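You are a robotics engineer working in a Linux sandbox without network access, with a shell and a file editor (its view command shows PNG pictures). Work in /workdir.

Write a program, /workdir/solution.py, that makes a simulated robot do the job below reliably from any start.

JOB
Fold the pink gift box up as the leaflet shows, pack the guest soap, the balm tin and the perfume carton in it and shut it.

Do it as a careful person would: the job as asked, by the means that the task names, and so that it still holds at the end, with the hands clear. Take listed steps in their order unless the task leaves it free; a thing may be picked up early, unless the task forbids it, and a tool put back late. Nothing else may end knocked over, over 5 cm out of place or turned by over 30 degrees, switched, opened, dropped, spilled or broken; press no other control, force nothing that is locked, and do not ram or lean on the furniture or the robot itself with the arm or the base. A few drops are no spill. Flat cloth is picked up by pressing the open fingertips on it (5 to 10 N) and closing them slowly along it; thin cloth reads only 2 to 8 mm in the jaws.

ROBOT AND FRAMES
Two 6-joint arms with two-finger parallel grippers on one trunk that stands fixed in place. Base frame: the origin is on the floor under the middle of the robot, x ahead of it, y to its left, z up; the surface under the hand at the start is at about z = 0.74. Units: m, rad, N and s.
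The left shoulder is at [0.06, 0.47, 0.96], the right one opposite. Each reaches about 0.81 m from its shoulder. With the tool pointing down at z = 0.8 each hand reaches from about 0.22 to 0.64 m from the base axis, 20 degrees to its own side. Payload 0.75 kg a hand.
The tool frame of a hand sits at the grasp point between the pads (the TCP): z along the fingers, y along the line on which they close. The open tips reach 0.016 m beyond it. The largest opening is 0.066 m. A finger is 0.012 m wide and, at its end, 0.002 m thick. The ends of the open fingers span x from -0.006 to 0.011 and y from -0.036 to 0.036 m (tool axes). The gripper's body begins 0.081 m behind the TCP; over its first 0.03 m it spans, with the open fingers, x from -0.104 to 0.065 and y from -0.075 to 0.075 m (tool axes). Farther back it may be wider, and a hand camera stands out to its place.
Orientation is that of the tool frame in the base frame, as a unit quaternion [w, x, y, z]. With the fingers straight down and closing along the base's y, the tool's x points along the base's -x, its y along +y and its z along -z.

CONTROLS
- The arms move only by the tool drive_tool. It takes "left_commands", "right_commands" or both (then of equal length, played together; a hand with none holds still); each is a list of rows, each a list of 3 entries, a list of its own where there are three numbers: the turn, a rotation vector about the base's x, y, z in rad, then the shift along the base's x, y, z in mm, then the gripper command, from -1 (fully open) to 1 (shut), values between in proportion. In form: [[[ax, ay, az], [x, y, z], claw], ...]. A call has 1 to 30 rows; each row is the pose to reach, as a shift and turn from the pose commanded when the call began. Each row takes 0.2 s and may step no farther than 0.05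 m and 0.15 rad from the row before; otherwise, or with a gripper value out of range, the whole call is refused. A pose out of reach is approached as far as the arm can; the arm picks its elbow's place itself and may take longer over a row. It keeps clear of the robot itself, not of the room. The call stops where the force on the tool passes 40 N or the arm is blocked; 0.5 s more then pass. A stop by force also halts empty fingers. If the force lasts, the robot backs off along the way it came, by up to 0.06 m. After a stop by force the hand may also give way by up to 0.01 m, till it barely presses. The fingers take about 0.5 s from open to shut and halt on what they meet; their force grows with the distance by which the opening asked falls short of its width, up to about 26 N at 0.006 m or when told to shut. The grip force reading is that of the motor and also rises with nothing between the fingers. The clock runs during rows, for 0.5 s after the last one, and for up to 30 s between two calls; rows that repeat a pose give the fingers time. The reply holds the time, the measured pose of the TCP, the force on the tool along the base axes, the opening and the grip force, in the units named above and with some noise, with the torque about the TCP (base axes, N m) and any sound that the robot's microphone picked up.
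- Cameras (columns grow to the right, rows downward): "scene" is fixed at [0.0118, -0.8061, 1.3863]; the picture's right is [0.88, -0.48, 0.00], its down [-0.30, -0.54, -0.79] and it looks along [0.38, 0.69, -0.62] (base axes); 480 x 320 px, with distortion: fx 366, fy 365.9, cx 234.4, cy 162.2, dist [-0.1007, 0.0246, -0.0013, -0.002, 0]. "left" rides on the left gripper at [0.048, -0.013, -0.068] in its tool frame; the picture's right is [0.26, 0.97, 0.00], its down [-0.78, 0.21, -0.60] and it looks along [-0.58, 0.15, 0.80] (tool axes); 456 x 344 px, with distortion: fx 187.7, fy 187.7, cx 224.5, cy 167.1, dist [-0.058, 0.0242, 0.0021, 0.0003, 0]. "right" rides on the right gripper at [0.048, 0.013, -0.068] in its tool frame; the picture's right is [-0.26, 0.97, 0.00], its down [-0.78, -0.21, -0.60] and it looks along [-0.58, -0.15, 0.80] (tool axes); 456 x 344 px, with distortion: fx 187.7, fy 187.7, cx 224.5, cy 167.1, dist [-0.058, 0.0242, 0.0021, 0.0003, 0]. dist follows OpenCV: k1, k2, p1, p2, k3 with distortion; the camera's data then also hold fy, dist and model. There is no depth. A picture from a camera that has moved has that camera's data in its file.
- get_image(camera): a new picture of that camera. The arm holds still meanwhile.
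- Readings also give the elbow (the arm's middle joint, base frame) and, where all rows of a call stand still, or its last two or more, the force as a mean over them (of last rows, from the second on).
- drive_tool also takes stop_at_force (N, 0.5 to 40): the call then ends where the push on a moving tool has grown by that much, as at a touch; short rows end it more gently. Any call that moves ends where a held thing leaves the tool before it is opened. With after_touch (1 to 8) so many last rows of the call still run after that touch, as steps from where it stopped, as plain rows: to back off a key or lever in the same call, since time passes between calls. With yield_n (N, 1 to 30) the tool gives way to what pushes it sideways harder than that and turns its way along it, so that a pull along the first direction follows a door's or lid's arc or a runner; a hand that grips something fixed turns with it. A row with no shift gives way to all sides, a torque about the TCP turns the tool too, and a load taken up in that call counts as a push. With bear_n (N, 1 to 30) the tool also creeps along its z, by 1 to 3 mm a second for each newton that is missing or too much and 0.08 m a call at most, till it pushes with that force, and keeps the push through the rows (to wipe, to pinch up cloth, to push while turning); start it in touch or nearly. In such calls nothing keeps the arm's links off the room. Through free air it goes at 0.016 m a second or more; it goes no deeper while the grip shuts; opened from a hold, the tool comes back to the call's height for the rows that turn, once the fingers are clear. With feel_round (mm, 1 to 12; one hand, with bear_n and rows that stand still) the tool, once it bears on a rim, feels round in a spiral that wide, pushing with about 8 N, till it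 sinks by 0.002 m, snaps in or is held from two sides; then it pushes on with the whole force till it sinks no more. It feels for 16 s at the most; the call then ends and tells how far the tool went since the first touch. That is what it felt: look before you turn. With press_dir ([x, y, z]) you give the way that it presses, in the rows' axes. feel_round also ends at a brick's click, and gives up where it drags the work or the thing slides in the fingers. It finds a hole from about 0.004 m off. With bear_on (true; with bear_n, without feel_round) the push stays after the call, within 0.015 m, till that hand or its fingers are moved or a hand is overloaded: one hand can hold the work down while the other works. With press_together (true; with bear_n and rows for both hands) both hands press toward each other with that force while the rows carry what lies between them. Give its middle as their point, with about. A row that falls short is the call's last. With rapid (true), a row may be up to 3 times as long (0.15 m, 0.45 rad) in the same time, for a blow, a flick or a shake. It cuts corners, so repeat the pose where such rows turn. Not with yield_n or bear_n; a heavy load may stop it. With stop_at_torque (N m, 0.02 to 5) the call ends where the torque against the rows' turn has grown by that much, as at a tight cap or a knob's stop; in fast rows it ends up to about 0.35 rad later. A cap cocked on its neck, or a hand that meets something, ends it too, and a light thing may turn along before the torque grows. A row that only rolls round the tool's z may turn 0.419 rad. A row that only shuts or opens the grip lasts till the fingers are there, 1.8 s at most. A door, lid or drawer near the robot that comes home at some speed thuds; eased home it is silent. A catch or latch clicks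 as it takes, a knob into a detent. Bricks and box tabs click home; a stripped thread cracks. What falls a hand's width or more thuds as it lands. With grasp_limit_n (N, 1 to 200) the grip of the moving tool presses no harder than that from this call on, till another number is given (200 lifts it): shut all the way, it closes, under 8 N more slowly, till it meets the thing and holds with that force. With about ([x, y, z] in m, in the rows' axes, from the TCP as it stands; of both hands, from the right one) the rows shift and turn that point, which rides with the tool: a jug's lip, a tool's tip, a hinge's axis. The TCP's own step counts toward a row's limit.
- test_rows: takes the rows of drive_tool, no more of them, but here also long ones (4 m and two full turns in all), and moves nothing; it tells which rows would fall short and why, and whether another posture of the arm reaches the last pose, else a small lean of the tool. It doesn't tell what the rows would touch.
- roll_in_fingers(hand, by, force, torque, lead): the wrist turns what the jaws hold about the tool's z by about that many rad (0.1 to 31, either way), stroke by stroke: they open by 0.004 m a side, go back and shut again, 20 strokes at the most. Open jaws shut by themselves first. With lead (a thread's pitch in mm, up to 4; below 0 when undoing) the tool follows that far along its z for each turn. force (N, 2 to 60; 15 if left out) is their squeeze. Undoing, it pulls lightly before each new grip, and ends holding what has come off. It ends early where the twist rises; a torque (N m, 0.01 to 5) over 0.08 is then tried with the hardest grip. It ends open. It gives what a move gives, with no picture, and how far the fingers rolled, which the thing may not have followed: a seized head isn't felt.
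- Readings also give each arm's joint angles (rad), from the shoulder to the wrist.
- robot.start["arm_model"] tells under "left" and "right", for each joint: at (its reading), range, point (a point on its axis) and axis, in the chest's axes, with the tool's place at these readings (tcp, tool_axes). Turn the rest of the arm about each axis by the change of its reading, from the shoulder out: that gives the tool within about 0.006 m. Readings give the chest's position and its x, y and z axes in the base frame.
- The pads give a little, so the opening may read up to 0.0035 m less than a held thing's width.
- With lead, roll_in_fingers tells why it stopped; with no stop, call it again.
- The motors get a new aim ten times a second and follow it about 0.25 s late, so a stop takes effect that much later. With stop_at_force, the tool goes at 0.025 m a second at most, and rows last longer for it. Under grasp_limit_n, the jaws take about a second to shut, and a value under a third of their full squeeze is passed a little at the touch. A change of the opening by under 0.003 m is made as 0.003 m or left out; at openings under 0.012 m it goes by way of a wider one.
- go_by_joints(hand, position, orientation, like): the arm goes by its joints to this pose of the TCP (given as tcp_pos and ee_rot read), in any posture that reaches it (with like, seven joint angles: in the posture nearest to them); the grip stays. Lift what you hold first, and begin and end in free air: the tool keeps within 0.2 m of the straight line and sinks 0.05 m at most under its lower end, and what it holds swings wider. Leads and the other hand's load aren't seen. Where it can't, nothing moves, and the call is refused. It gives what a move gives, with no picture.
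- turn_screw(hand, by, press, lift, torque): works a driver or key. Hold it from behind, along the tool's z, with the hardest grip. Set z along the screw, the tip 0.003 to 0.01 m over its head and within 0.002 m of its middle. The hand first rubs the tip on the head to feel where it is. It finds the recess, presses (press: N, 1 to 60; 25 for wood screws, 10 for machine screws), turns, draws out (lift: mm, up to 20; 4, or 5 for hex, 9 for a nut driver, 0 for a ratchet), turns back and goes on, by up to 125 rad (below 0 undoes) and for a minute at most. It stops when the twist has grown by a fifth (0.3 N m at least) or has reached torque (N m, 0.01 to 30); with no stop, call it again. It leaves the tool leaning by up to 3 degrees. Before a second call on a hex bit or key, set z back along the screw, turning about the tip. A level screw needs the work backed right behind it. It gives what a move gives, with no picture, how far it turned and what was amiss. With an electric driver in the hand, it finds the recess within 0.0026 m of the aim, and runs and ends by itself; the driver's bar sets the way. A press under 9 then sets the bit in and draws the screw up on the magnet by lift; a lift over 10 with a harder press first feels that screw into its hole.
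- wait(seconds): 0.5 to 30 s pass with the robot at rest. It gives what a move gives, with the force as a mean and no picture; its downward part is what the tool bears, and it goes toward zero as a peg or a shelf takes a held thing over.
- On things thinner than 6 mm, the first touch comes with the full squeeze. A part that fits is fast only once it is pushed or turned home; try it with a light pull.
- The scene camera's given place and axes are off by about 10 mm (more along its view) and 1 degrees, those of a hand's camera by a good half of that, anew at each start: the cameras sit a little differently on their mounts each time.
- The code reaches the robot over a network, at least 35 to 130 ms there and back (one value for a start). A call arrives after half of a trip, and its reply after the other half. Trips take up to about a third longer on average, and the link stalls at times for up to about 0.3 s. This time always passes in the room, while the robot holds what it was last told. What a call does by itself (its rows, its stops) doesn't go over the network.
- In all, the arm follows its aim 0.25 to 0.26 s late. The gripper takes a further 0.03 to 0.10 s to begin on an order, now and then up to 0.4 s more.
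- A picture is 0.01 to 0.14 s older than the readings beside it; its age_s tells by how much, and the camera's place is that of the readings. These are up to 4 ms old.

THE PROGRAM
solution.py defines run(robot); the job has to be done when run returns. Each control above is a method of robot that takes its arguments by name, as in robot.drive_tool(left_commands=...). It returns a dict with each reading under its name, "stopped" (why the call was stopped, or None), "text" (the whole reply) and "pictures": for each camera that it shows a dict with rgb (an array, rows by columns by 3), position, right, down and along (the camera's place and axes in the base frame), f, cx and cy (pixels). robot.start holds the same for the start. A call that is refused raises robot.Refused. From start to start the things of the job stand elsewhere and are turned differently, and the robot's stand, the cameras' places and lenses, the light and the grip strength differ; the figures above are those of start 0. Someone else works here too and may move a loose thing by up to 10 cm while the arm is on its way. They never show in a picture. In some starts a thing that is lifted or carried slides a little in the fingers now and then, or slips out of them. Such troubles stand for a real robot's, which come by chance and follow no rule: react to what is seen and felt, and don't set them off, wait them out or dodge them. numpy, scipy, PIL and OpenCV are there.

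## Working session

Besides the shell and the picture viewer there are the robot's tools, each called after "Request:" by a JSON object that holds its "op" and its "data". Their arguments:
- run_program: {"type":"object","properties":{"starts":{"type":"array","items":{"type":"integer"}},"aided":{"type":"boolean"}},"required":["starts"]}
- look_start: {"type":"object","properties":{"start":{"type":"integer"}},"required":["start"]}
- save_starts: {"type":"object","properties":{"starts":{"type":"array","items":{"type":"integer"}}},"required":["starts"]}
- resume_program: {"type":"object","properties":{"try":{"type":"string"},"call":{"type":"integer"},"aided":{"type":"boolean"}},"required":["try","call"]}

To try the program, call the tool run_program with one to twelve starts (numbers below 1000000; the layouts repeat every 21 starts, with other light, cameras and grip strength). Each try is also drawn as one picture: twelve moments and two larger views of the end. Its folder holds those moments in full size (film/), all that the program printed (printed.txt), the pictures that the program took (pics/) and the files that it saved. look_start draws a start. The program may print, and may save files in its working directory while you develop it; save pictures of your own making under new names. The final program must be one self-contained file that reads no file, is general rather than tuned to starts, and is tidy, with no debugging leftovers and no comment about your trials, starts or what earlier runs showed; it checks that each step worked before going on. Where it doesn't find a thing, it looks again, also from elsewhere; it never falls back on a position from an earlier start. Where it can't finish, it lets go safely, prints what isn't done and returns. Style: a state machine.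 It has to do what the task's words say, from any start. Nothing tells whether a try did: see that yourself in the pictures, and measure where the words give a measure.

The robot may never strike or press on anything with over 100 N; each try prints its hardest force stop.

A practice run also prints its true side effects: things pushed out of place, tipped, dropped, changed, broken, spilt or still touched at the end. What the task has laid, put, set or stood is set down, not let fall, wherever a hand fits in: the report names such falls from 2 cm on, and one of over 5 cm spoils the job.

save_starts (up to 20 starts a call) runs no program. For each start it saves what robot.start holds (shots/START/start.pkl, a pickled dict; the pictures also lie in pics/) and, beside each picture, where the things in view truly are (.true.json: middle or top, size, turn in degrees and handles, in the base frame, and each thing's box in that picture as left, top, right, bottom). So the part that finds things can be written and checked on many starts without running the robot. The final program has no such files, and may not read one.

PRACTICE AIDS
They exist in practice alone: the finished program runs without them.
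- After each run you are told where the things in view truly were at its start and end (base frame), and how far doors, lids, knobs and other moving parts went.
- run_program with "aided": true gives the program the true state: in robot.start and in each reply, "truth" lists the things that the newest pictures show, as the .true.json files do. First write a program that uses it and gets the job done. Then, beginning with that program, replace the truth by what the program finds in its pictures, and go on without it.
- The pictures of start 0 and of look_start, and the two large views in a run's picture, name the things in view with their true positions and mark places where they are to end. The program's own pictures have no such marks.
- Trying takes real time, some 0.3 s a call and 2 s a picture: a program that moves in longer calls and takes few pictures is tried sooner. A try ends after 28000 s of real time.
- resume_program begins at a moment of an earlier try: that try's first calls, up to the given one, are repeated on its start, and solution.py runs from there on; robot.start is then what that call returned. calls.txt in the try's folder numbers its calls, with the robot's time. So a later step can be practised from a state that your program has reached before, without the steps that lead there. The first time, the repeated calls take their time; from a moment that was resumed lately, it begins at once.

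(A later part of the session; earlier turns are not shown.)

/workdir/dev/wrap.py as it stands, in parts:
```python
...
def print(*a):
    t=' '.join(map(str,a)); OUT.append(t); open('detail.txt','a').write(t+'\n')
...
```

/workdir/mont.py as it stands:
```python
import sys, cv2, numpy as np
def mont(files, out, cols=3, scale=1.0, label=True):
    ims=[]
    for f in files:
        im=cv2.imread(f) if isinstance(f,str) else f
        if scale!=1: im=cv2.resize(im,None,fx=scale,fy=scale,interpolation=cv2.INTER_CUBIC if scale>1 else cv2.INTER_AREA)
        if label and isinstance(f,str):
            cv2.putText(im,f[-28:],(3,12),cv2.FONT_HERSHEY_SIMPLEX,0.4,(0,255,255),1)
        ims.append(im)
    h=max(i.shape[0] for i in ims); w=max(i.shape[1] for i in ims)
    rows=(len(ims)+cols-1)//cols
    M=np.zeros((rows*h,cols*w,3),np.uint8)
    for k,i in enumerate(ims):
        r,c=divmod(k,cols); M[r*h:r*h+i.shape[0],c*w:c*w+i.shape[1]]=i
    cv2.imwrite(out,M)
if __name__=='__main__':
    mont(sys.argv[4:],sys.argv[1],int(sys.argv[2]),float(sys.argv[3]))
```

View /workdir/runs/063_start101/film.png

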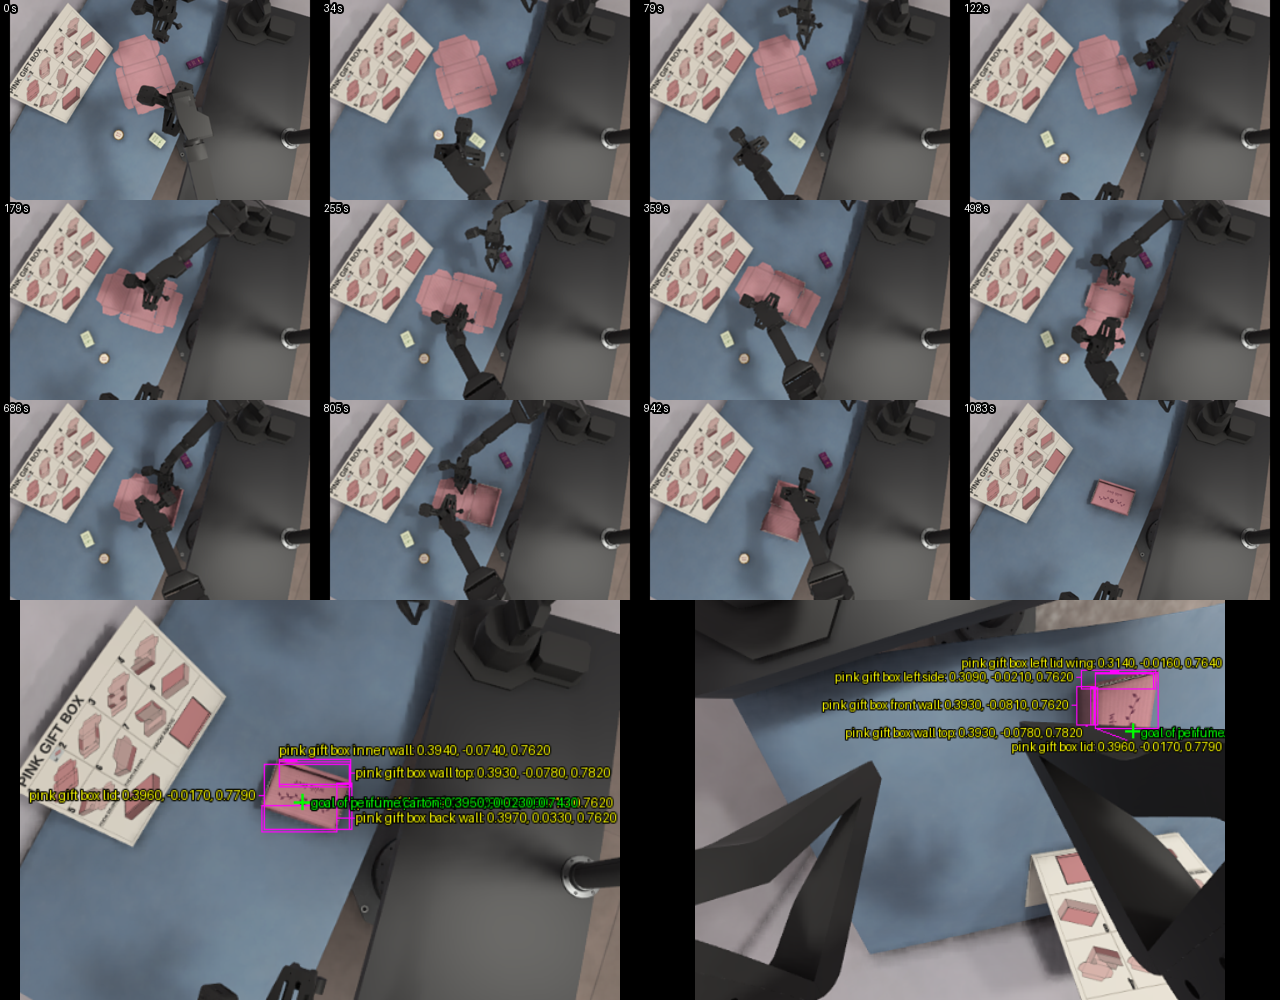

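```bash
cd /workdir && python3 - <<'E'
import glob, cv2, numpy as np
from mont import mont
ims=[]
for s in range(100,112):
    f=sorted(glob.glob(f'runs/063_start{s}/film/*.png'))[-1]
    im=cv2.imread(f); 
    cv2.putText(im,str(s),(5,20),cv2.FONT_HERSHEY_SIMPLEX,0.7,(0,255,255),2)
    ims.append(im)
    print(s,f,im.shape,len(glob.glob(f'runs/063_start{s}/pics/*.png')))
mont(ims,'/tmp/end063.png',cols=3,scale=1.0,label=False)
E
ls runs/063_start101/pics | tail -30; cat runs/063_start101/printed.txt
```

```text
100 runs/063_start100/film/11_987s.png (400, 640, 3) 147
101 runs/063_start101/film/11_1083s.png (400, 640, 3) 157
102 runs/063_start102/film/11_1084s.png (400, 640, 3) 155
103 runs/063_start103/film/11_973s.png (400, 640, 3) 146
104 runs/063_start104/film/11_1005s.png (400, 640, 3) 152
105 runs/063_start105/film/11_1073s.png (400, 640, 3) 151
106 runs/063_start106/film/11_1118s.png (400, 640, 3) 161
107 runs/063_start107/film/11_1054s.png (400, 640, 3) 157
108 runs/063_start108/film/11_1031s.png (400, 640, 3) 155
109 runs/063_start109/film/11_1048s.png (400, 640, 3) 156
110 runs/063_start110/film/11_988s.png (400, 640, 3) 147
111 runs/063_start111/film/11_1076s.png (400, 640, 3) 155
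534_right.json
534_right.png
537_right.json
537_right.png
538_left.json
538_left.png
541_left.json
541_left.png
545_left.json
545_left.png
549_left.json
549_left.png
552_right.json
552_right.png
553_left.json
553_left.png
555_right.json
555_right.png
563_right.json
563_right.png
564_left.json
564_left.png
566_right.json
566_right.png
567_left.json
567_left.png
577_right.json
577_right.png
578_left.json
578_left.png
Trouble at 'clear': the balm tin isn't in the fingers
Trouble at 'pack': stopped in row 5 (right hand): the held thing left the tool; the commanded pose is now the measured one
The box is folded, packed and shut.
```

View /tmp/end063.png

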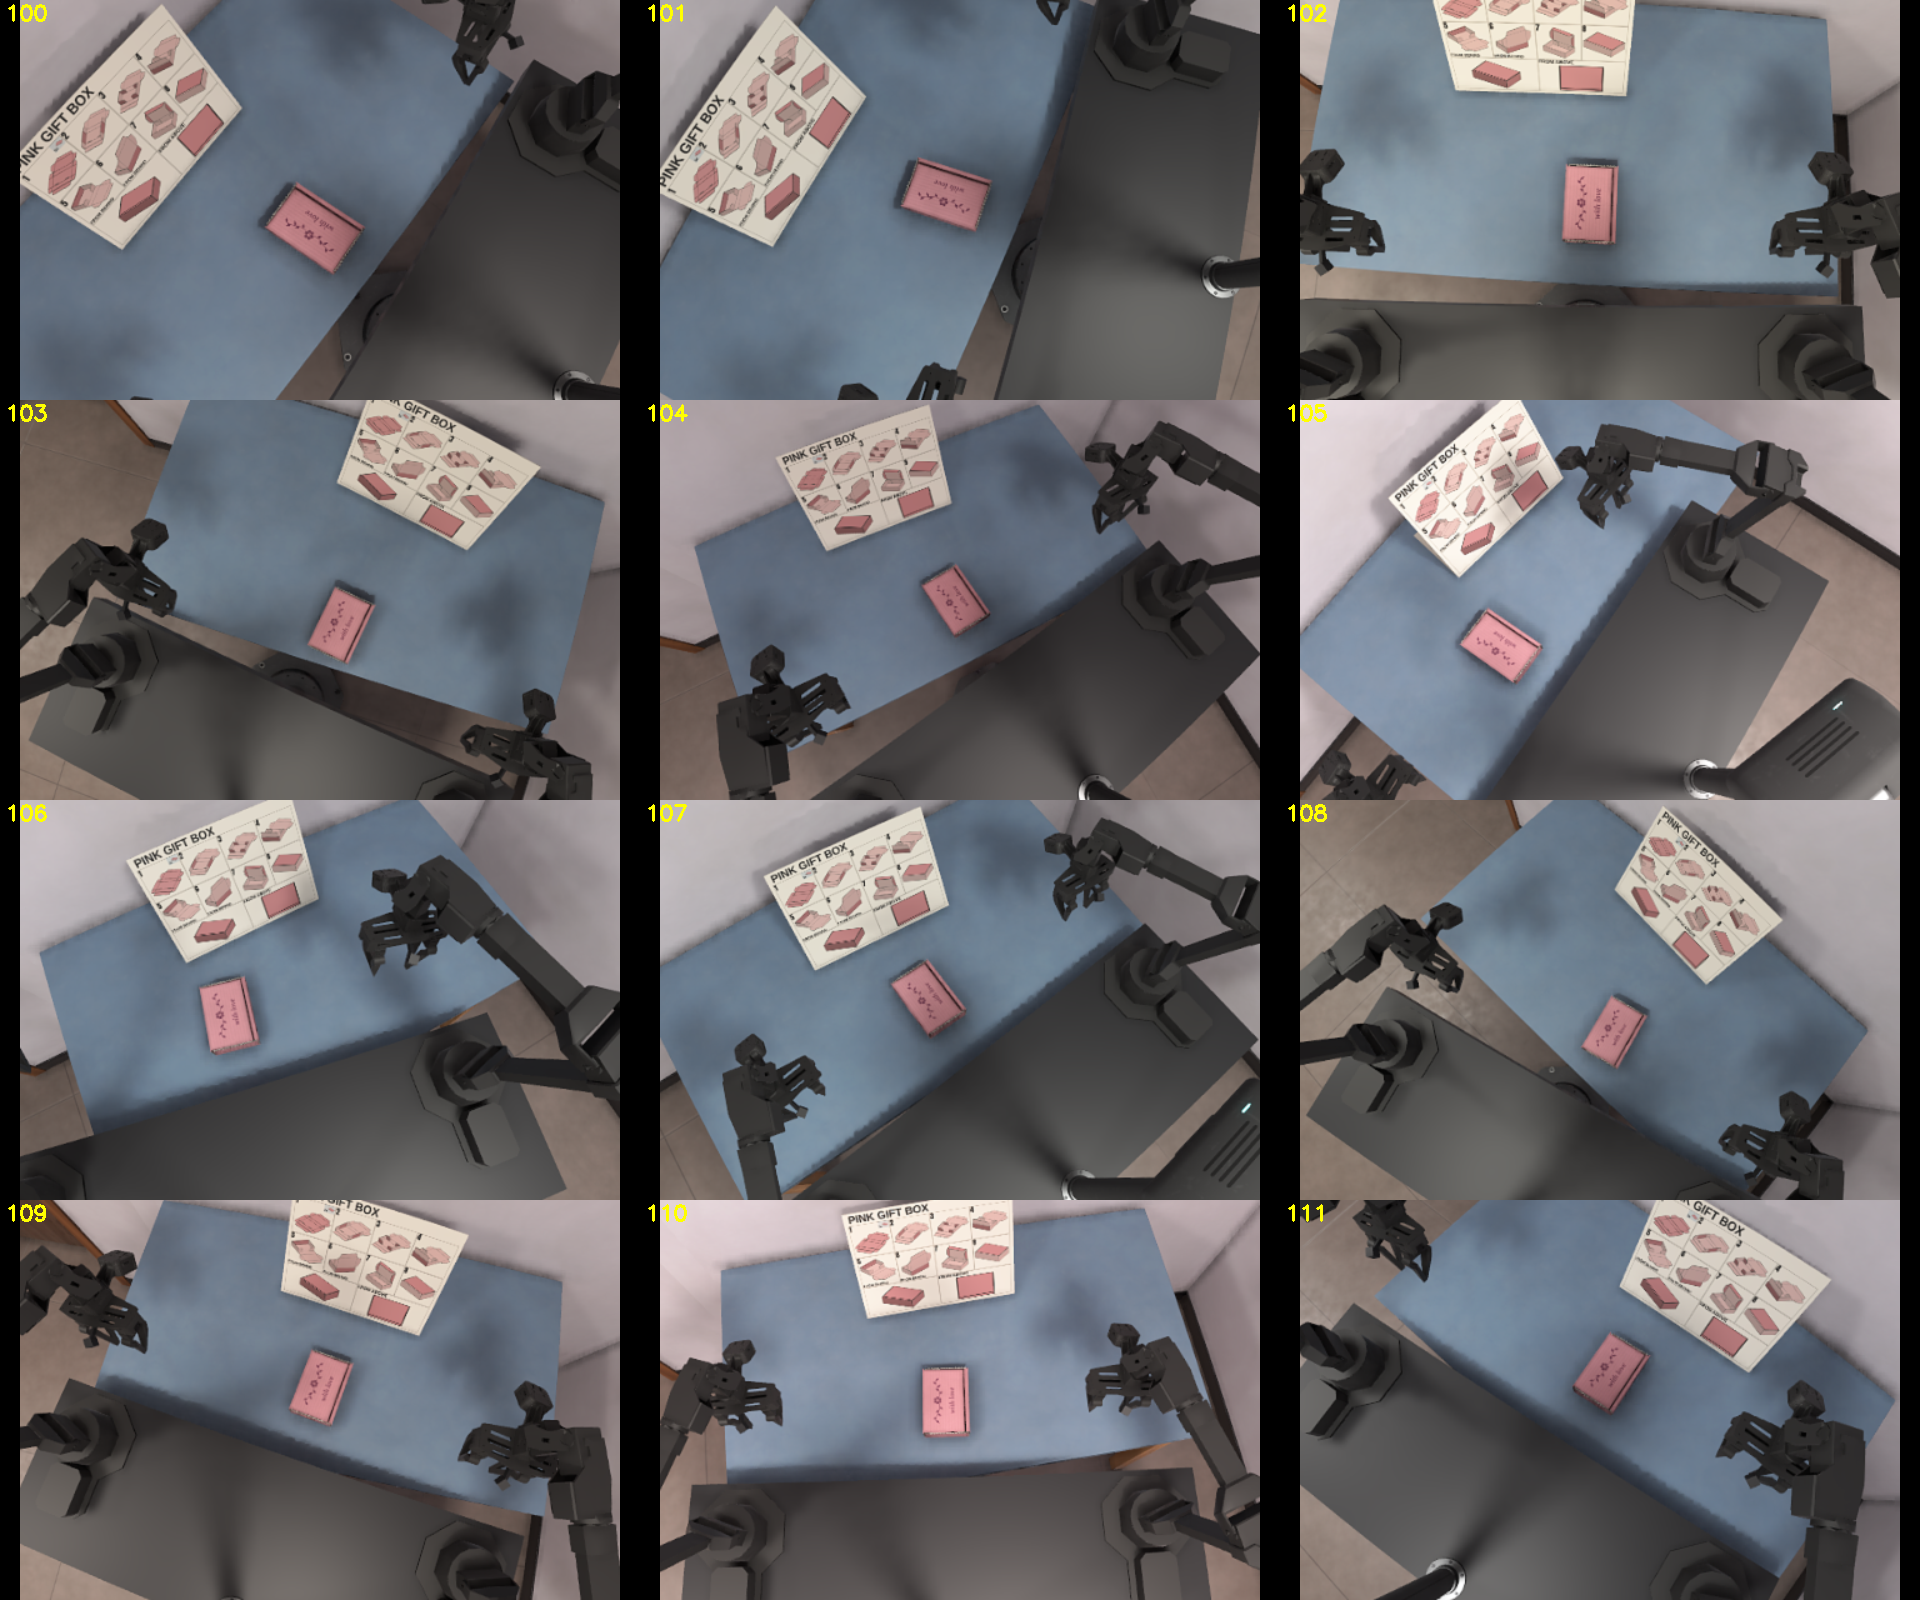

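Request:
{"op": "run_program", "data": {"starts": [112,113,114,115,116,117,118,119,120]}}

```text
start 112: the program ran to its end; ended at 996 s after 477 calls; force stops 0; side effects: none; picture: runs/064_start112/film.png
truly, at the start (base frame, m): pink gift box middle [0.358, -0.003, 0.741], turned -103.0 degrees; guest soap middle [0.498, 0.285, 0.749], turned 79.0 degrees; pink gift box inside top [0.36, -0.003, 0.743], turned -103.0 degrees; balm tin middle [0.397, 0.256, 0.749], turned 164.0 degrees; perfume carton middle [0.476, -0.241, 0.75], turned -8.0 degrees; pink gift box right side middle [0.335, -0.108, 0.741], turned to 0.0 degrees (shut 90.0, open 0.0); pink gift box right back ear middle [0.41, -0.124, 0.741], turned to 0.0 degrees (shut 90.0, open 0.0); pink gift box right front ear middle [0.258, -0.09, 0.741], turned to -0.0 degrees (shut 90.0, open 0.0); pink gift box back wall middle [0.434, -0.02, 0.741], turned to -0.0 degrees (shut 90.0, open 0.0); pink gift box front wall middle [0.283, 0.014, 0.741], turned to -0.0 degrees (shut 90.0, open 0.0); pink gift box right lid wing middle [0.485, -0.131, 0.741], turned to 0.0 degrees (shut 90.0, open 0.0); pink gift box wall top middle [0.26, 0.019, 0.741], turned to -0.0 degrees (shut 90.0, open 0.0); pink gift box left front ear middle [0.305, 0.119, 0.741], turned to -0.0 degrees (shut 90.0, open 0.0); pink gift box inner wall middle [0.237, 0.024, 0.741], turned to 0.0 degrees (shut 90.0, open 0.0); pink gift box left side middle [0.382, 0.102, 0.741], turned to 0.0 degrees (shut 90.0, open 0.0); pink gift box lid middle [0.504, -0.036, 0.741], turned to -0.0 degrees (shut 90.0, open 0.0)
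truly, at the end (base frame, m): pink gift box inside top [0.379, -0.002, 0.743], turned -1.0 degrees; pink gift box wall top middle [0.378, -0.058, 0.782], turned to 95.1 degrees (shut 90.0, open 0.0); pink gift box front wall middle [0.378, -0.061, 0.762], turned to 89.3 degrees (shut 90.0, open 0.0); pink gift box inner wall middle [0.378, -0.054, 0.762], turned to 83.9 degrees (shut 90.0, open 0.0); pink gift box back wall middle [0.381, 0.053, 0.762], turned to 87.2 degrees (shut 90.0, open 0.0); pink gift box lid flap middle [0.378, -0.049, 0.76], turned to 83.0 degrees (shut 90.0, open 0.0)
truly, parts that move: pink gift box right side turns from 90 (shut) to 0 (open) degrees: 0 at the start, 0 to 138.5 on the way, 91 at the end; pink gift box right back ear turns from 90 (shut) to 0 (open) degrees: 0 at the start, -6.2 to 172 on the way, 89.4 at the end; pink gift box right front ear turns from 90 (shut) to 0 (open) degrees: -0 at the start, -6.2 to 144.8 on the way, 89.5 at the end; pink gift box back wall turns from 90 (shut) to 0 (open) degrees: -0 at the start, -0.9 to 91.1 on the way, 87.2 at the end; pink gift box front wall turns from 90 (shut) to 0 (open) degrees: -0 at the start, -0.1 to 90.6 on the way, 89.3 at the end; pink gift box right lid wing turns from 90 (shut) to 0 (open) degrees: 0 at the start, 0 to 172 on the way, 90.8 at the end; pink gift box wall top turns from 90 (shut) to 0 (open) degrees: -0 at the start, -0 to 138.3 on the way, 95.1 at the end; pink gift box left front ear turns from 90 (shut) to 0 (open) degrees: -0 at the start, -4.7 to 145.7 on the way, 89.5 at the end
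Trouble at 'pack': stopped in row 6 (right hand): the held thing left the tool; the commanded pose is now the measured one
The box is folded, packed and shut.

start 113: the program ran to its end; ended at 1033 s after 498 calls; force stops 0; side effects: none; picture: runs/064_start113/film.png
truly, at the start (base frame, m): pink gift box middle [0.401, -0.006, 0.741], turned -50.0 degrees; guest soap middle [0.307, 0.18, 0.749], turned -173.0 degrees; pink gift box inside top [0.402, -0.004, 0.743], turned -50.0 degrees; balm tin middle [0.448, 0.268, 0.749], turned 65.0 degrees; perfume carton middle [0.517, -0.375, 0.75], turned -164.0 degrees; pink gift box left side middle [0.332, 0.077, 0.741], turned to 0.0 degrees (shut 90.0, open 0.0); pink gift box left back ear middle [0.391, 0.126, 0.741], turned to 0.0 degrees (shut 90.0, open 0.0); pink gift box left front ear middle [0.271, 0.026, 0.741], turned to -0.0 degrees (shut 90.0, open 0.0); pink gift box left lid wing middle [0.455, 0.166, 0.741], turned to 0.0 degrees (shut 90.0, open 0.0); pink gift box back wall middle [0.46, 0.044, 0.741], turned to -0.0 degrees (shut 90.0, open 0.0); pink gift box inner wall middle [0.305, -0.086, 0.741], turned to 0.0 degrees (shut 90.0, open 0.0); pink gift box wall top middle [0.323, -0.07, 0.741], turned to -0.0 degrees (shut 90.0, open 0.0); pink gift box front wall middle [0.341, -0.055, 0.741], turned to -0.0 degrees (shut 90.0, open 0.0); pink gift box right front ear middle [0.409, -0.138, 0.741], turned to -0.0 degrees (shut 90.0, open 0.0); pink gift box lid middle [0.515, 0.09, 0.741], turned to -0.0 degrees (shut 90.0, open 0.0); pink gift box right side middle [0.469, -0.088, 0.741], turned to 0.0 degrees (shut 90.0, open 0.0)
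truly, at the end (base frame, m): pink gift box inside top [0.397, -0.026, 0.743], turned -3.0 degrees; pink gift box wall top middle [0.394, -0.081, 0.782], turned to 95.0 degrees (shut 90.0, open 0.0); pink gift box front wall middle [0.394, -0.084, 0.762], turned to 89.3 degrees (shut 90.0, open 0.0); pink gift box inner wall middle [0.394, -0.077, 0.762], turned to 84.0 degrees (shut 90.0, open 0.0); pink gift box lid flap middle [0.394, -0.073, 0.761], turned to 83.8 degrees (shut 90.0, open 0.0); pink gift box left side middle [0.31, -0.023, 0.762], turned to 89.8 degrees (shut 90.0, open 0.0); pink gift box left lid wing middle [0.315, -0.018, 0.765], turned to 90.7 degrees (shut 90.0, open 0.0); pink gift box lid middle [0.397, -0.02, 0.78], turned to 95.6 degrees (shut 90.0, open 0.0); pink gift box back wall middle [0.399, 0.03, 0.762], turned to 87.1 degrees (shut 90.0, open 0.0)
truly, parts that move: pink gift box left side turns from 90 (shut) to 0 (open) degrees: 0 at the start, 0 to 138.2 on the way, 89.8 at the end; pink gift box left back ear turns from 90 (shut) to 0 (open) degrees: 0 at the start, -5.6 to 172 on the way, 89.4 at the end; pink gift box left front ear turns from 90 (shut) to 0 (open) degrees: -0 at the start, -5.6 to 146.4 on the way, 89.5 at the end; pink gift box left lid wing turns from 90 (shut) to 0 (open) degrees: 0 at the start, 0 to 172 on the way, 90.7 at the end; pink gift box back wall turns from 90 (shut) to 0 (open) degrees: -0 at the start, -0.8 to 91 on the way, 87.1 at the end; pink gift box inner wall turns from 90 (shut) to 0 (open) degrees: 0 at the start, 0 to 107.1 on the way, 84 at the end; pink gift box wall top turns from 90 (shut) to 0 (open) degrees: -0 at the start, -0 to 136 on the way, 95 at the end; pink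 gift box front wall turns from 90 (shut) to 0 (open) degrees: -0 at the start, -0.1 to 90.6 on the way, 89.3 at the end
The box is folded, packed and shut.

start 114: the program ran to its end; ended at 676 s after 342 calls; force stops 0; side effects: none; picture: runs/064_start114/film.png
truly, at the start (base frame, m): pink gift box middle [0.409, -0.014, 0.741], turned -93.0 degrees; guest soap middle [0.355, 0.165, 0.749], turned -107.0 degrees; pink gift box inside top [0.41, -0.014, 0.743], turned -93.0 degrees; balm tin middle [0.298, 0.244, 0.749], turned 177.0 degrees; perfume carton middle [0.488, -0.275, 0.75], turned 97.0 degrees; pink gift box right front ear middle [0.324, -0.117, 0.741], turned to -0.0 degrees (shut 90.0, open 0.0); pink gift box right side middle [0.403, -0.121, 0.741], turned to 0.0 degrees (shut 90.0, open 0.0); pink gift box front wall middle [0.332, -0.01, 0.741], turned to -0.0 degrees (shut 90.0, open 0.0); pink gift box wall top middle [0.308, -0.009, 0.741], turned to -0.0 degrees (shut 90.0, open 0.0); pink gift box inner wall middle [0.284, -0.008, 0.741], turned to 0.0 degrees (shut 90.0, open 0.0); pink gift box right back ear middle [0.48, -0.125, 0.741], turned to 0.0 degrees (shut 90.0, open 0.0); pink gift box left front ear middle [0.336, 0.097, 0.741], turned to -0.0 degrees (shut 90.0, open 0.0); pink gift box left side middle [0.414, 0.093, 0.741], turned to 0.0 degrees (shut 90.0, open 0.0); pink gift box back wall middle [0.486, -0.018, 0.741], turned to -0.0 degrees (shut 90.0, open 0.0); pink gift box left back ear middle [0.491, 0.089, 0.741], turned to 0.0 degrees (shut 90.0, open 0.0); pink gift box right lid wing middle [0.555, -0.119, 0.741], turned to 0.0 degrees (shut 90.0, open 0.0)
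truly, at the end (base frame, m): pink gift box middle [0.404, 0.013, 0.742], turned 1.0 degrees; guest soap middle [0.517, 0.308, 0.749], turned -90.0 degrees; pink gift box inside top [0.404, 0.015, 0.743], turned 1.0 degrees; balm tin middle [0.28, 0.282, 0.749], turned 54.0 degrees; perfume carton middle [0.488, -0.275, 0.75], turned 97.0 degrees; pink gift box lid flap middle [0.399, 0.23, 0.741], turned to -0.0 degrees (shut 90.0, open 0.0); pink gift box left lid wing middle [0.303, 0.162, 0.742], turned to 0.0 degrees (shut 90.0, open 0.0); pink gift box lid middle [0.4, 0.162, 0.741], turned to 0.0 degrees (shut 90.0, open 0.0); pink gift box inner wall middle [0.407, -0.11, 0.75], turned to 7.5 degrees (shut 90.0, open 0.0); pink gift box left back ear middle [0.331, 0.071, 0.768], turned to 74.2 degrees (shut 90.0, open 0.0); pink gift box left front ear middle [0.335, -0.049, 0.769], turned to 73.5 degrees (shut 90.0, open 0.0); pink gift box wall top middle [0.406, -0.088, 0.742], turned to 13.7 degrees (shut 90.0, open 0.0); pink gift box right lid wing middle [0.497, 0.167, 0.742], turned to 0.4 degrees (shut 90.0, open 0.0); pink gift box back wall middle [0.402, 0.09, 0.742], turned to -0.0 degrees (shut 90.0, open 0.0); pink gift box front wall middle [0.406, -0.064, 0.742], turned to -0.0 degrees (shut 90.0, open 0.0); pink gift box right back ear middle [0.475, 0.076, 0.768], turned to 70.7 degrees (shut 90.0, open 0.0)
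truly, parts that move: pink gift box right front ear turns from 90 (shut) to 0 (open) degrees: -0 at the start, -4.8 to 141.5 on the way, 72.2 at the end; pink gift box right side turns from 90 (shut) to 0 (open) degrees: 0 at the start, 0 to 137.7 on the way, 69.5 at the end; pink gift box front wall turns from 90 (shut) to 0 (open) degrees: -0 at the start, -0.1 to 1.6 on the way, -0 at the end; pink gift box wall top turns from 90 (shut) to 0 (open) degrees: -0 at the start, -0 to 32.7 on the way, 13.7 at the end; pink gift box inner wall turns from 90 (shut) to 0 (open) degrees: 0 at the start, 0 to 20.9 on the way, 7.5 at the end; pink gift box right back ear turns from 90 (shut) to 0 (open) degrees: 0 at the start, -4.8 to 139.1 on the way, 70.7 at the end; pink gift box left front ear turns from 90 (shut) to 0 (open) degrees: -0 at the start, -7.5 to 143.5 on the way, 73.5 at the end; pink gift box left side turns from 90 (shut) to 0 (open) degrees: 0 at the start, 0 to 139.3 on the way, 71.3 at the end
Trouble at 'hook': the box isn't where it was
Trouble at 'hook': the box isn't where it was
Trouble at 'hook': the box isn't where it was
Trouble at 'hook': the box isn't where it was
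Trouble at 'hook': the box isn't where it was
Trouble at 'hook': the box isn't where it was
Gave up: 6 tries failed at creasing the top of the front wall. Not done: folding the box, packing the guest soap, packing the perfume carton, packing the balm tin, shutting the lid.

start 115: the program ran to its end; ended at 958 s after 473 calls; force stops 0; side effects: none; picture: runs/064_start115/film.png
truly, at the start (base frame, m): pink gift box middle [0.381, 0.037, 0.741], turned -75.0 degrees; guest soap middle [0.328, 0.26, 0.749], turned -46.0 degrees; pink gift box inside top [0.382, 0.038, 0.743], turned -75.0 degrees; balm tin middle [0.474, 0.26, 0.749], turned -102.0 degrees; perfume carton middle [0.353, -0.164, 0.75], turned -97.0 degrees; pink gift box right front ear middle [0.332, -0.086, 0.741], turned to -0.0 degrees (shut 90.0, open 0.0); pink gift box inner wall middle [0.26, 0.006, 0.741], turned to 0.0 degrees (shut 90.0, open 0.0); pink gift box wall top middle [0.283, 0.012, 0.741], turned to -0.0 degrees (shut 90.0, open 0.0); pink gift box front wall middle [0.306, 0.018, 0.741], turned to -0.0 degrees (shut 90.0, open 0.0); pink gift box right side middle [0.408, -0.066, 0.741], turned to 0.0 degrees (shut 90.0, open 0.0); pink gift box left back ear middle [0.428, 0.16, 0.741], turned to 0.0 degrees (shut 90.0, open 0.0); pink gift box left lid wing middle [0.503, 0.17, 0.741], turned to 0.0 degrees (shut 90.0, open 0.0); pink gift box left side middle [0.353, 0.141, 0.741], turned to 0.0 degrees (shut 90.0, open 0.0); pink gift box left front ear middle [0.277, 0.121, 0.741], turned to -0.0 degrees (shut 90.0, open 0.0); pink gift box right back ear middle [0.482, -0.046, 0.741], turned to 0.0 degrees (shut 90.0, open 0.0); pink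 gift box back wall middle [0.455, 0.057, 0.741], turned to -0.0 degrees (shut 90.0, open 0.0)
truly, at the end (base frame, m): pink gift box inside top [0.371, 0.004, 0.743], turned -1.0 degrees; pink gift box wall top middle [0.371, -0.052, 0.782], turned to 95.0 degrees (shut 90.0, open 0.0); pink gift box front wall middle [0.371, -0.055, 0.762], turned to 89.3 degrees (shut 90.0, open 0.0); pink gift box back wall middle [0.372, 0.059, 0.762], turned to 87.2 degrees (shut 90.0, open 0.0); pink gift box inner wall middle [0.371, -0.048, 0.762], turned to 84.0 degrees (shut 90.0, open 0.0)
truly, parts that move: pink gift box right front ear turns from 90 (shut) to 0 (open) degrees: -0 at the start, -6.4 to 146.8 on the way, 89.5 at the end; pink gift box inner wall turns from 90 (shut) to 0 (open) degrees: 0 at the start, -1.8 to 107 on the way, 84 at the end; pink gift box wall top turns from 90 (shut) to 0 (open) degrees: -0 at the start, -0 to 136.9 on the way, 95 at the end; pink gift box front wall turns from 90 (shut) to 0 (open) degrees: -0 at the start, -0.1 to 90.5 on the way, 89.3 at the end; pink gift box right side turns from 90 (shut) to 0 (open) degrees: 0 at the start, 0 to 138.3 on the way, 90.1 at the end; pink gift box left back ear turns from 90 (shut) to 0 (open) degrees: 0 at the start, -4.3 to 172 on the way, 89.4 at the end; pink gift box left lid wing turns from 90 (shut) to 0 (open) degrees: 0 at the start, 0 to 172 on the way, 90.5 at the end; pink gift box left side turns from 90 (shut) to 0 (open) degrees: 0 at the start, 0 to 137.4 on the way, 89.8 at the end
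The box is folded, packed and shut.

start 116: the program ran to its end; ended at 984 s after 486 calls; force stops 0; side effects: none; picture: runs/064_start116/film.png
truly, at the start (base frame, m): pink gift box middle [0.414, -0.12, 0.741], turned -56.0 degrees; guest soap middle [0.321, 0.024, 0.749], turned 132.0 degrees; pink gift box inside top [0.415, -0.119, 0.743], turned -56.0 degrees; balm tin middle [0.455, 0.135, 0.749], turned 161.0 degrees; perfume carton middle [0.522, -0.318, 0.75], turned 24.0 degrees; pink gift box right front ear middle [0.408, -0.253, 0.741], turned to -0.0 degrees (shut 90.0, open 0.0); pink gift box right side middle [0.474, -0.209, 0.741], turned to 0.0 degrees (shut 90.0, open 0.0); pink gift box inner wall middle [0.31, -0.19, 0.741], turned to -0.0 degrees (shut 90.0, open 0.0); pink gift box wall top middle [0.33, -0.177, 0.741], turned to -0.0 degrees (shut 90.0, open 0.0); pink gift box front wall middle [0.349, -0.164, 0.741], turned to -0.0 degrees (shut 90.0, open 0.0); pink gift box left side middle [0.353, -0.032, 0.741], turned to 0.0 degrees (shut 90.0, open 0.0); pink gift box left front ear middle [0.288, -0.076, 0.741], turned to -0.0 degrees (shut 90.0, open 0.0); pink gift box left back ear middle [0.417, 0.011, 0.741], turned to 0.0 degrees (shut 90.0, open 0.0); pink gift box right back ear middle [0.537, -0.166, 0.741], turned to 0.0 degrees (shut 90.0, open 0.0); pink gift box left lid wing middle [0.485, 0.045, 0.741], turned to 0.0 degrees (shut 90.0, open 0.0); pink gift box back wall middle [0.478, -0.077, 0.741], turned to -0.0 degrees (shut 90.0, open 0.0)
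truly, at the end (base frame, m): pink gift box inside top [0.397, -0.015, 0.743], turned 0.0 degrees; pink gift box wall top middle [0.397, -0.07, 0.782], turned to 94.5 degrees (shut 90.0, open 0.0); pink gift box front wall middle [0.397, -0.073, 0.762], turned to 89.3 degrees (shut 90.0, open 0.0); pink gift box inner wall middle [0.397, -0.066, 0.762], turned to 84.5 degrees (shut 90.0, open 0.0); pink gift box lid flap middle [0.397, -0.061, 0.76], turned to 83.3 degrees (shut 90.0, open 0.0); pink gift box left side middle [0.31, -0.017, 0.762], turned to 89.8 degrees (shut 90.0, open 0.0); pink gift box left lid wing middle [0.315, -0.011, 0.765], turned to 90.5 degrees (shut 90.0, open 0.0); pink gift box back wall middle [0.397, 0.041, 0.762], turned to 87.2 degrees (shut 90.0, open 0.0)
truly, parts that move: pink gift box right front ear turns from 90 (shut) to 0 (open) degrees: -0 at the start, -7.1 to 146 on the way, 89.5 at the end; pink gift box right side turns from 90 (shut) to 0 (open) degrees: 0 at the start, 0 to 139 on the way, 90.8 at the end; pink gift box inner wall turns from 90 (shut) to 0 (open) degrees: -0 at the start, -0 to 107.1 on the way, 84.5 at the end; pink gift box wall top turns from 90 (shut) to 0 (open) degrees: -0 at the start, -0 to 137.8 on the way, 94.5 at the end; pink gift box front wall turns from 90 (shut) to 0 (open) degrees: -0 at the start, -0.1 to 90.6 on the way, 89.3 at the end; pink gift box left side turns from 90 (shut) to 0 (open) degrees: 0 at the start, 0 to 137.9 on the way, 89.8 at the end; pink gift box left front ear turns from 90 (shut) to 0 (open) degrees: -0 at the start, -5.1 to 144.7 on the way, 89.5 at the end; pink gift box left back ear turns from 90 (shut) to 0 (open) degrees: 0 at the start, -5.1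 to 172 on the way, 89.3 at the end
The box is folded, packed and shut.

start 117: the program ran to its end; ended at 1036 s after 483 calls; force stops 0; side effects: none; picture: runs/064_start117/film.png
truly, at the start (base frame, m): pink gift box middle [0.299, -0.116, 0.741], turned -103.0 degrees; guest soap middle [0.307, 0.126, 0.749], turned -177.0 degrees; pink gift box inside top [0.3, -0.116, 0.743], turned -103.0 degrees; balm tin middle [0.4, 0.122, 0.749], turned -118.0 degrees; perfume carton middle [0.282, -0.335, 0.75], turned 27.0 degrees; pink gift box left side middle [0.323, -0.011, 0.741], turned to 0.0 degrees (shut 90.0, open 0.0); pink gift box left back ear middle [0.398, -0.029, 0.741], turned to 0.0 degrees (shut 90.0, open 0.0); pink gift box left front ear middle [0.246, 0.007, 0.741], turned to -0.0 degrees (shut 90.0, open 0.0); pink gift box right back ear middle [0.348, -0.237, 0.741], turned to 0.0 degrees (shut 90.0, open 0.0); pink gift box right lid wing middle [0.424, -0.245, 0.741], turned to 0.0 degrees (shut 90.0, open 0.0); pink gift box left lid wing middle [0.468, -0.056, 0.741], turned to 0.0 degrees (shut 90.0, open 0.0); pink gift box right side middle [0.274, -0.22, 0.741], turned to 0.0 degrees (shut 90.0, open 0.0); gift box leaflet middle [0.613, -0.26, 0.873], turned -113.0 degrees; pink gift box back wall middle [0.374, -0.133, 0.741], turned to -0.0 degrees (shut 90.0, open 0.0); pink gift box lid middle [0.444, -0.15, 0.741], turned to -0.0 degrees (shut 90.0, open 0.0); pink gift box front wall middle [0.223, -0.098, 0.741], turned to -0.0 degrees (shut 90.0, open 0.0)
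truly, at the end (base frame, m): pink gift box inside top [0.383, -0.002, 0.743], turned -1.0 degrees; gift box leaflet middle [0.613, -0.26, 0.873], turned -113.0 degrees; pink gift box wall top middle [0.382, -0.057, 0.782], turned to 95.1 degrees (shut 90.0, open 0.0); pink gift box front wall middle [0.382, -0.06, 0.762], turned to 89.3 degrees (shut 90.0, open 0.0); pink gift box inner wall middle [0.382, -0.053, 0.762], turned to 83.9 degrees (shut 90.0, open 0.0); pink gift box back wall middle [0.384, 0.054, 0.762], turned to 87.2 degrees (shut 90.0, open 0.0)
truly, parts that move: pink gift box left side turns from 90 (shut) to 0 (open) degrees: 0 at the start, 0 to 139 on the way, 89.8 at the end; pink gift box left back ear turns from 90 (shut) to 0 (open) degrees: 0 at the start, -6.8 to 172 on the way, 89.3 at the end; pink gift box left front ear turns from 90 (shut) to 0 (open) degrees: -0 at the start, -6.8 to 145.6 on the way, 89.5 at the end; pink gift box right back ear turns from 90 (shut) to 0 (open) degrees: 0 at the start, -6 to 172 on the way, 89.3 at the end; pink gift box right lid wing turns from 90 (shut) to 0 (open) degrees: 0 at the start, 0 to 172 on the way, 91.5 at the end; pink gift box left lid wing turns from 90 (shut) to 0 (open) degrees: 0 at the start, 0 to 172 on the way, 90.9 at the end; pink gift box right side turns from 90 (shut) to 0 (open) degrees: 0 at the start, 0 to 138.5 on the way, 90 at the end; pink gift box back wall turns from 90 (shut) to 0 (open) degrees: -0 at the start, -0.9 to 90.8 on the way, 87.2 at the end
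The box is folded, packed and shut.

start 118: the program ran to its end; ended at 980 s after 479 calls; force stops 0; side effects: none; picture: runs/064_start118/film.png
truly, at the start (base frame, m): pink gift box middle [0.314, -0.008, 0.741], turned -85.0 degrees; guest soap middle [0.447, 0.28, 0.749], turned -50.0 degrees; pink gift box inside top [0.316, -0.008, 0.743], turned -85.0 degrees; balm tin middle [0.615, 0.125, 0.749], turned 126.0 degrees; perfume carton middle [0.336, -0.278, 0.75], turned -123.0 degrees; pink gift box left side middle [0.305, 0.099, 0.741], turned to 0.0 degrees (shut 90.0, open 0.0); pink gift box left back ear middle [0.381, 0.105, 0.741], turned to 0.0 degrees (shut 90.0, open 0.0); pink gift box left front ear middle [0.226, 0.092, 0.741], turned to -0.0 degrees (shut 90.0, open 0.0); pink gift box left lid wing middle [0.457, 0.102, 0.741], turned to 0.0 degrees (shut 90.0, open 0.0); pink gift box right side middle [0.323, -0.114, 0.741], turned to 0.0 degrees (shut 90.0, open 0.0); pink gift box back wall middle [0.391, -0.001, 0.741], turned to -0.0 degrees (shut 90.0, open 0.0); pink gift box right front ear middle [0.245, -0.121, 0.741], turned to -0.0 degrees (shut 90.0, open 0.0); pink gift box right back ear middle [0.399, -0.108, 0.741], turned to 0.0 degrees (shut 90.0, open 0.0); pink gift box front wall middle [0.237, -0.014, 0.741], turned to -0.0 degrees (shut 90.0, open 0.0); pink gift box lid middle [0.463, 0.005, 0.741], turned to -0.0 degrees (shut 90.0, open 0.0); pink gift box wall top middle [0.213, -0.016, 0.741], turned to -0.0 degrees (shut 90.0, open 0.0)
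truly, at the end (base frame, m): pink gift box inside top [0.391, 0.0, 0.743], turned 0.0 degrees; pink gift box wall top middle [0.391, -0.055, 0.782], turned to 95.0 degrees (shut 90.0, open 0.0); pink gift box front wall middle [0.391, -0.058, 0.762], turned to 89.3 degrees (shut 90.0, open 0.0); pink gift box inner wall middle [0.391, -0.051, 0.762], turned to 84.0 degrees (shut 90.0, open 0.0); pink gift box back wall middle [0.392, 0.056, 0.762], turned to 87.1 degrees (shut 90.0, open 0.0)
truly, parts that move: pink gift box left side turns from 90 (shut) to 0 (open) degrees: 0 at the start, 0 to 138.5 on the way, 89.8 at the end; pink gift box left back ear turns from 90 (shut) to 0 (open) degrees: 0 at the start, -6 to 172 on the way, 89.3 at the end; pink gift box left front ear turns from 90 (shut) to 0 (open) degrees: -0 at the start, -6 to 144 on the way, 89.5 at the end; pink gift box left lid wing turns from 90 (shut) to 0 (open) degrees: 0 at the start, 0 to 172 on the way, 90.8 at the end; pink gift box right side turns from 90 (shut) to 0 (open) degrees: 0 at the start, 0 to 138.5 on the way, 89.8 at the end; pink gift box back wall turns from 90 (shut) to 0 (open) degrees: -0 at the start, -0.8 to 90.7 on the way, 87.1 at the end; pink gift box right front ear turns from 90 (shut) to 0 (open) degrees: -0 at the start, -6.1 to 143.7 on the way, 89.5 at the end; pink gift box right back ear turns from 90 (shut) to 0 (open) degrees: 0 at the start, -6.1 to 172 on the way, 89.3 at the end
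The box is folded, packed and shut.

start 119: the program ran to its end; ended at 1003 s after 500 calls; force stops 0; side effects: none; picture: runs/064_start119/film.png
truly, at the start (base frame, m): pink gift box middle [0.419, -0.063, 0.741], turned 161.0 degrees; guest soap middle [0.231, 0.039, 0.749], turned -166.0 degrees; pink gift box inside top [0.419, -0.065, 0.743], turned 161.0 degrees; balm tin middle [0.286, 0.112, 0.749], turned -3.0 degrees; perfume carton middle [0.533, -0.25, 0.75], turned -52.0 degrees; pink gift box lid flap middle [0.349, -0.268, 0.741], turned to 0.0 degrees (shut 90.0, open 0.0); pink gift box lid middle [0.371, -0.205, 0.741], turned to 0.0 degrees (shut 90.0, open 0.0); pink gift box left lid wing middle [0.462, -0.238, 0.741], turned to 0.0 degrees (shut 90.0, open 0.0); pink gift box back wall middle [0.394, -0.136, 0.741], turned to -0.0 degrees (shut 90.0, open 0.0); pink gift box right lid wing middle [0.279, -0.175, 0.741], turned to 0.0 degrees (shut 90.0, open 0.0); pink gift box left back ear middle [0.496, -0.17, 0.741], turned to 0.0 degrees (shut 90.0, open 0.0); pink gift box right front ear middle [0.344, 0.046, 0.741], turned to -0.0 degrees (shut 90.0, open 0.0); pink gift box right back ear middle [0.294, -0.101, 0.741], turned to 0.0 degrees (shut 90.0, open 0.0); pink gift box right side middle [0.318, -0.028, 0.741], turned to 0.0 degrees (shut 90.0, open 0.0); pink gift box left side middle [0.521, -0.098, 0.741], turned to 0.0 degrees (shut 90.0, open 0.0); pink gift box wall top middle [0.452, 0.032, 0.741], turned to -0.0 degrees (shut 90.0, open 0.0)
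truly, at the end (base frame, m): pink gift box inside top [0.383, -0.061, 0.743], turned 6.0 degrees; pink gift box wall top middle [0.389, -0.116, 0.782], turned to 95.0 degrees (shut 90.0, open 0.0); pink gift box front wall middle [0.389, -0.119, 0.762], turned to 89.3 degrees (shut 90.0, open 0.0); pink gift box inner wall middle [0.388, -0.112, 0.762], turned to 84.0 degrees (shut 90.0, open 0.0); pink gift box lid flap middle [0.388, -0.108, 0.761], turned to 83.7 degrees (shut 90.0, open 0.0); pink gift box left side middle [0.298, -0.071, 0.762], turned to 90.1 degrees (shut 90.0, open 0.0); pink gift box left lid wing middle [0.302, -0.065, 0.765], turned to 90.0 degrees (shut 90.0, open 0.0); pink gift box lid middle [0.383, -0.056, 0.78], turned to 95.7 degrees (shut 90.0, open 0.0)
truly, parts that move: pink gift box lid flap turns from 90 (shut) to 0 (open) degrees: 0 at the start, 0 to 125.6 on the way, 83.7 at the end; pink gift box lid turns from 90 (shut) to 0 (open) degrees: 0 at the start, -0.2 to 96.2 on the way, 95.7 at the end; pink gift box left lid wing turns from 90 (shut) to 0 (open) degrees: 0 at the start, 0 to 172 on the way, 90 at the end; pink gift box back wall turns from 90 (shut) to 0 (open) degrees: -0 at the start, -0.7 to 91.1 on the way, 87.1 at the end; pink gift box right lid wing turns from 90 (shut) to 0 (open) degrees: 0 at the start, 0 to 172 on the way, 90.2 at the end; pink gift box left back ear turns from 90 (shut) to 0 (open) degrees: 0 at the start, -3.9 to 172 on the way, 89.4 at the end; pink gift box right front ear turns from 90 (shut) to 0 (open) degrees: -0 at the start, -3.5 to 145.3 on the way, 89.5 at the end; pink gift box right back ear turns from 90 (shut) to 0 (open) degrees: 0 at the start, -3.5 to 172 on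 the way, 89.3 at the end
The box is folded, packed and shut.

start 120: the program ran to its end; ended at 994 s after 489 calls; force stops 0; side effects: none; picture: runs/064_start120/film.png
truly, at the start (base frame, m): pink gift box middle [0.321, 0.021, 0.741], turned -122.0 degrees; guest soap middle [0.553, 0.141, 0.749], turned 117.0 degrees; pink gift box inside top [0.323, 0.02, 0.743], turned -122.0 degrees; balm tin middle [0.454, 0.204, 0.749], turned -22.0 degrees; perfume carton middle [0.463, -0.25, 0.75], turned -110.0 degrees; pink gift box right back ear middle [0.33, -0.11, 0.741], turned to 0.0 degrees (shut 90.0, open 0.0); pink gift box right side middle [0.265, -0.07, 0.741], turned to 0.0 degrees (shut 90.0, open 0.0); pink gift box back wall middle [0.387, -0.019, 0.741], turned to -0.0 degrees (shut 90.0, open 0.0); pink gift box right lid wing middle [0.4, -0.141, 0.741], turned to 0.0 degrees (shut 90.0, open 0.0); pink gift box lid middle [0.448, -0.057, 0.741], turned to -0.0 degrees (shut 90.0, open 0.0); pink gift box right front ear middle [0.198, -0.028, 0.741], turned to -0.0 degrees (shut 90.0, open 0.0); pink gift box lid flap middle [0.506, -0.093, 0.741], turned to 0.0 degrees (shut 90.0, open 0.0); pink gift box front wall middle [0.256, 0.062, 0.741], turned to -0.0 degrees (shut 90.0, open 0.0); pink gift box left front ear middle [0.311, 0.154, 0.741], turned to -0.0 degrees (shut 90.0, open 0.0); pink gift box left back ear middle [0.443, 0.072, 0.741], turned to 0.0 degrees (shut 90.0, open 0.0); pink gift box wall top middle [0.235, 0.075, 0.741], turned to -0.0 degrees (shut 90.0, open 0.0)
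truly, at the end (base frame, m): pink gift box inside top [0.377, -0.008, 0.743], turned -4.0 degrees; pink gift box wall top middle [0.373, -0.063, 0.782], turned to 95.1 degrees (shut 90.0, open 0.0); pink gift box front wall middle [0.373, -0.066, 0.762], turned to 89.3 degrees (shut 90.0, open 0.0); pink gift box inner wall middle [0.373, -0.059, 0.762], turned to 83.9 degrees (shut 90.0, open 0.0); pink gift box back wall middle [0.38, 0.048, 0.762], turned to 87.2 degrees (shut 90.0, open 0.0)
truly, parts that move: pink gift box right back ear turns from 90 (shut) to 0 (open) degrees: 0 at the start, -6.1 to 172 on the way, 89.4 at the end; pink gift box right side turns from 90 (shut) to 0 (open) degrees: 0 at the start, 0 to 138.4 on the way, 89.8 at the end; pink gift box back wall turns from 90 (shut) to 0 (open) degrees: -0 at the start, -0.6 to 91.1 on the way, 87.2 at the end; pink gift box right lid wing turns from 90 (shut) to 0 (open) degrees: 0 at the start, 0 to 172 on the way, 90.3 at the end; pink gift box lid turns from 90 (shut) to 0 (open) degrees: -0 at the start, -0.3 to 96.5 on the way, 96.4 at the end; pink gift box right front ear turns from 90 (shut) to 0 (open) degrees: -0 at the start, -6.1 to 147.8 on the way, 89.5 at the end; pink gift box lid flap turns from 90 (shut) to 0 (open) degrees: 0 at the start, 0 to 125.6 on the way, 82.9 at the end; pink gift box front wall turns from 90 (shut) to 0 (open) degrees: -0 at the start, -0.2 to 90.5 on the way, 89.3 at the end
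The box is folded, packed and shut.
```

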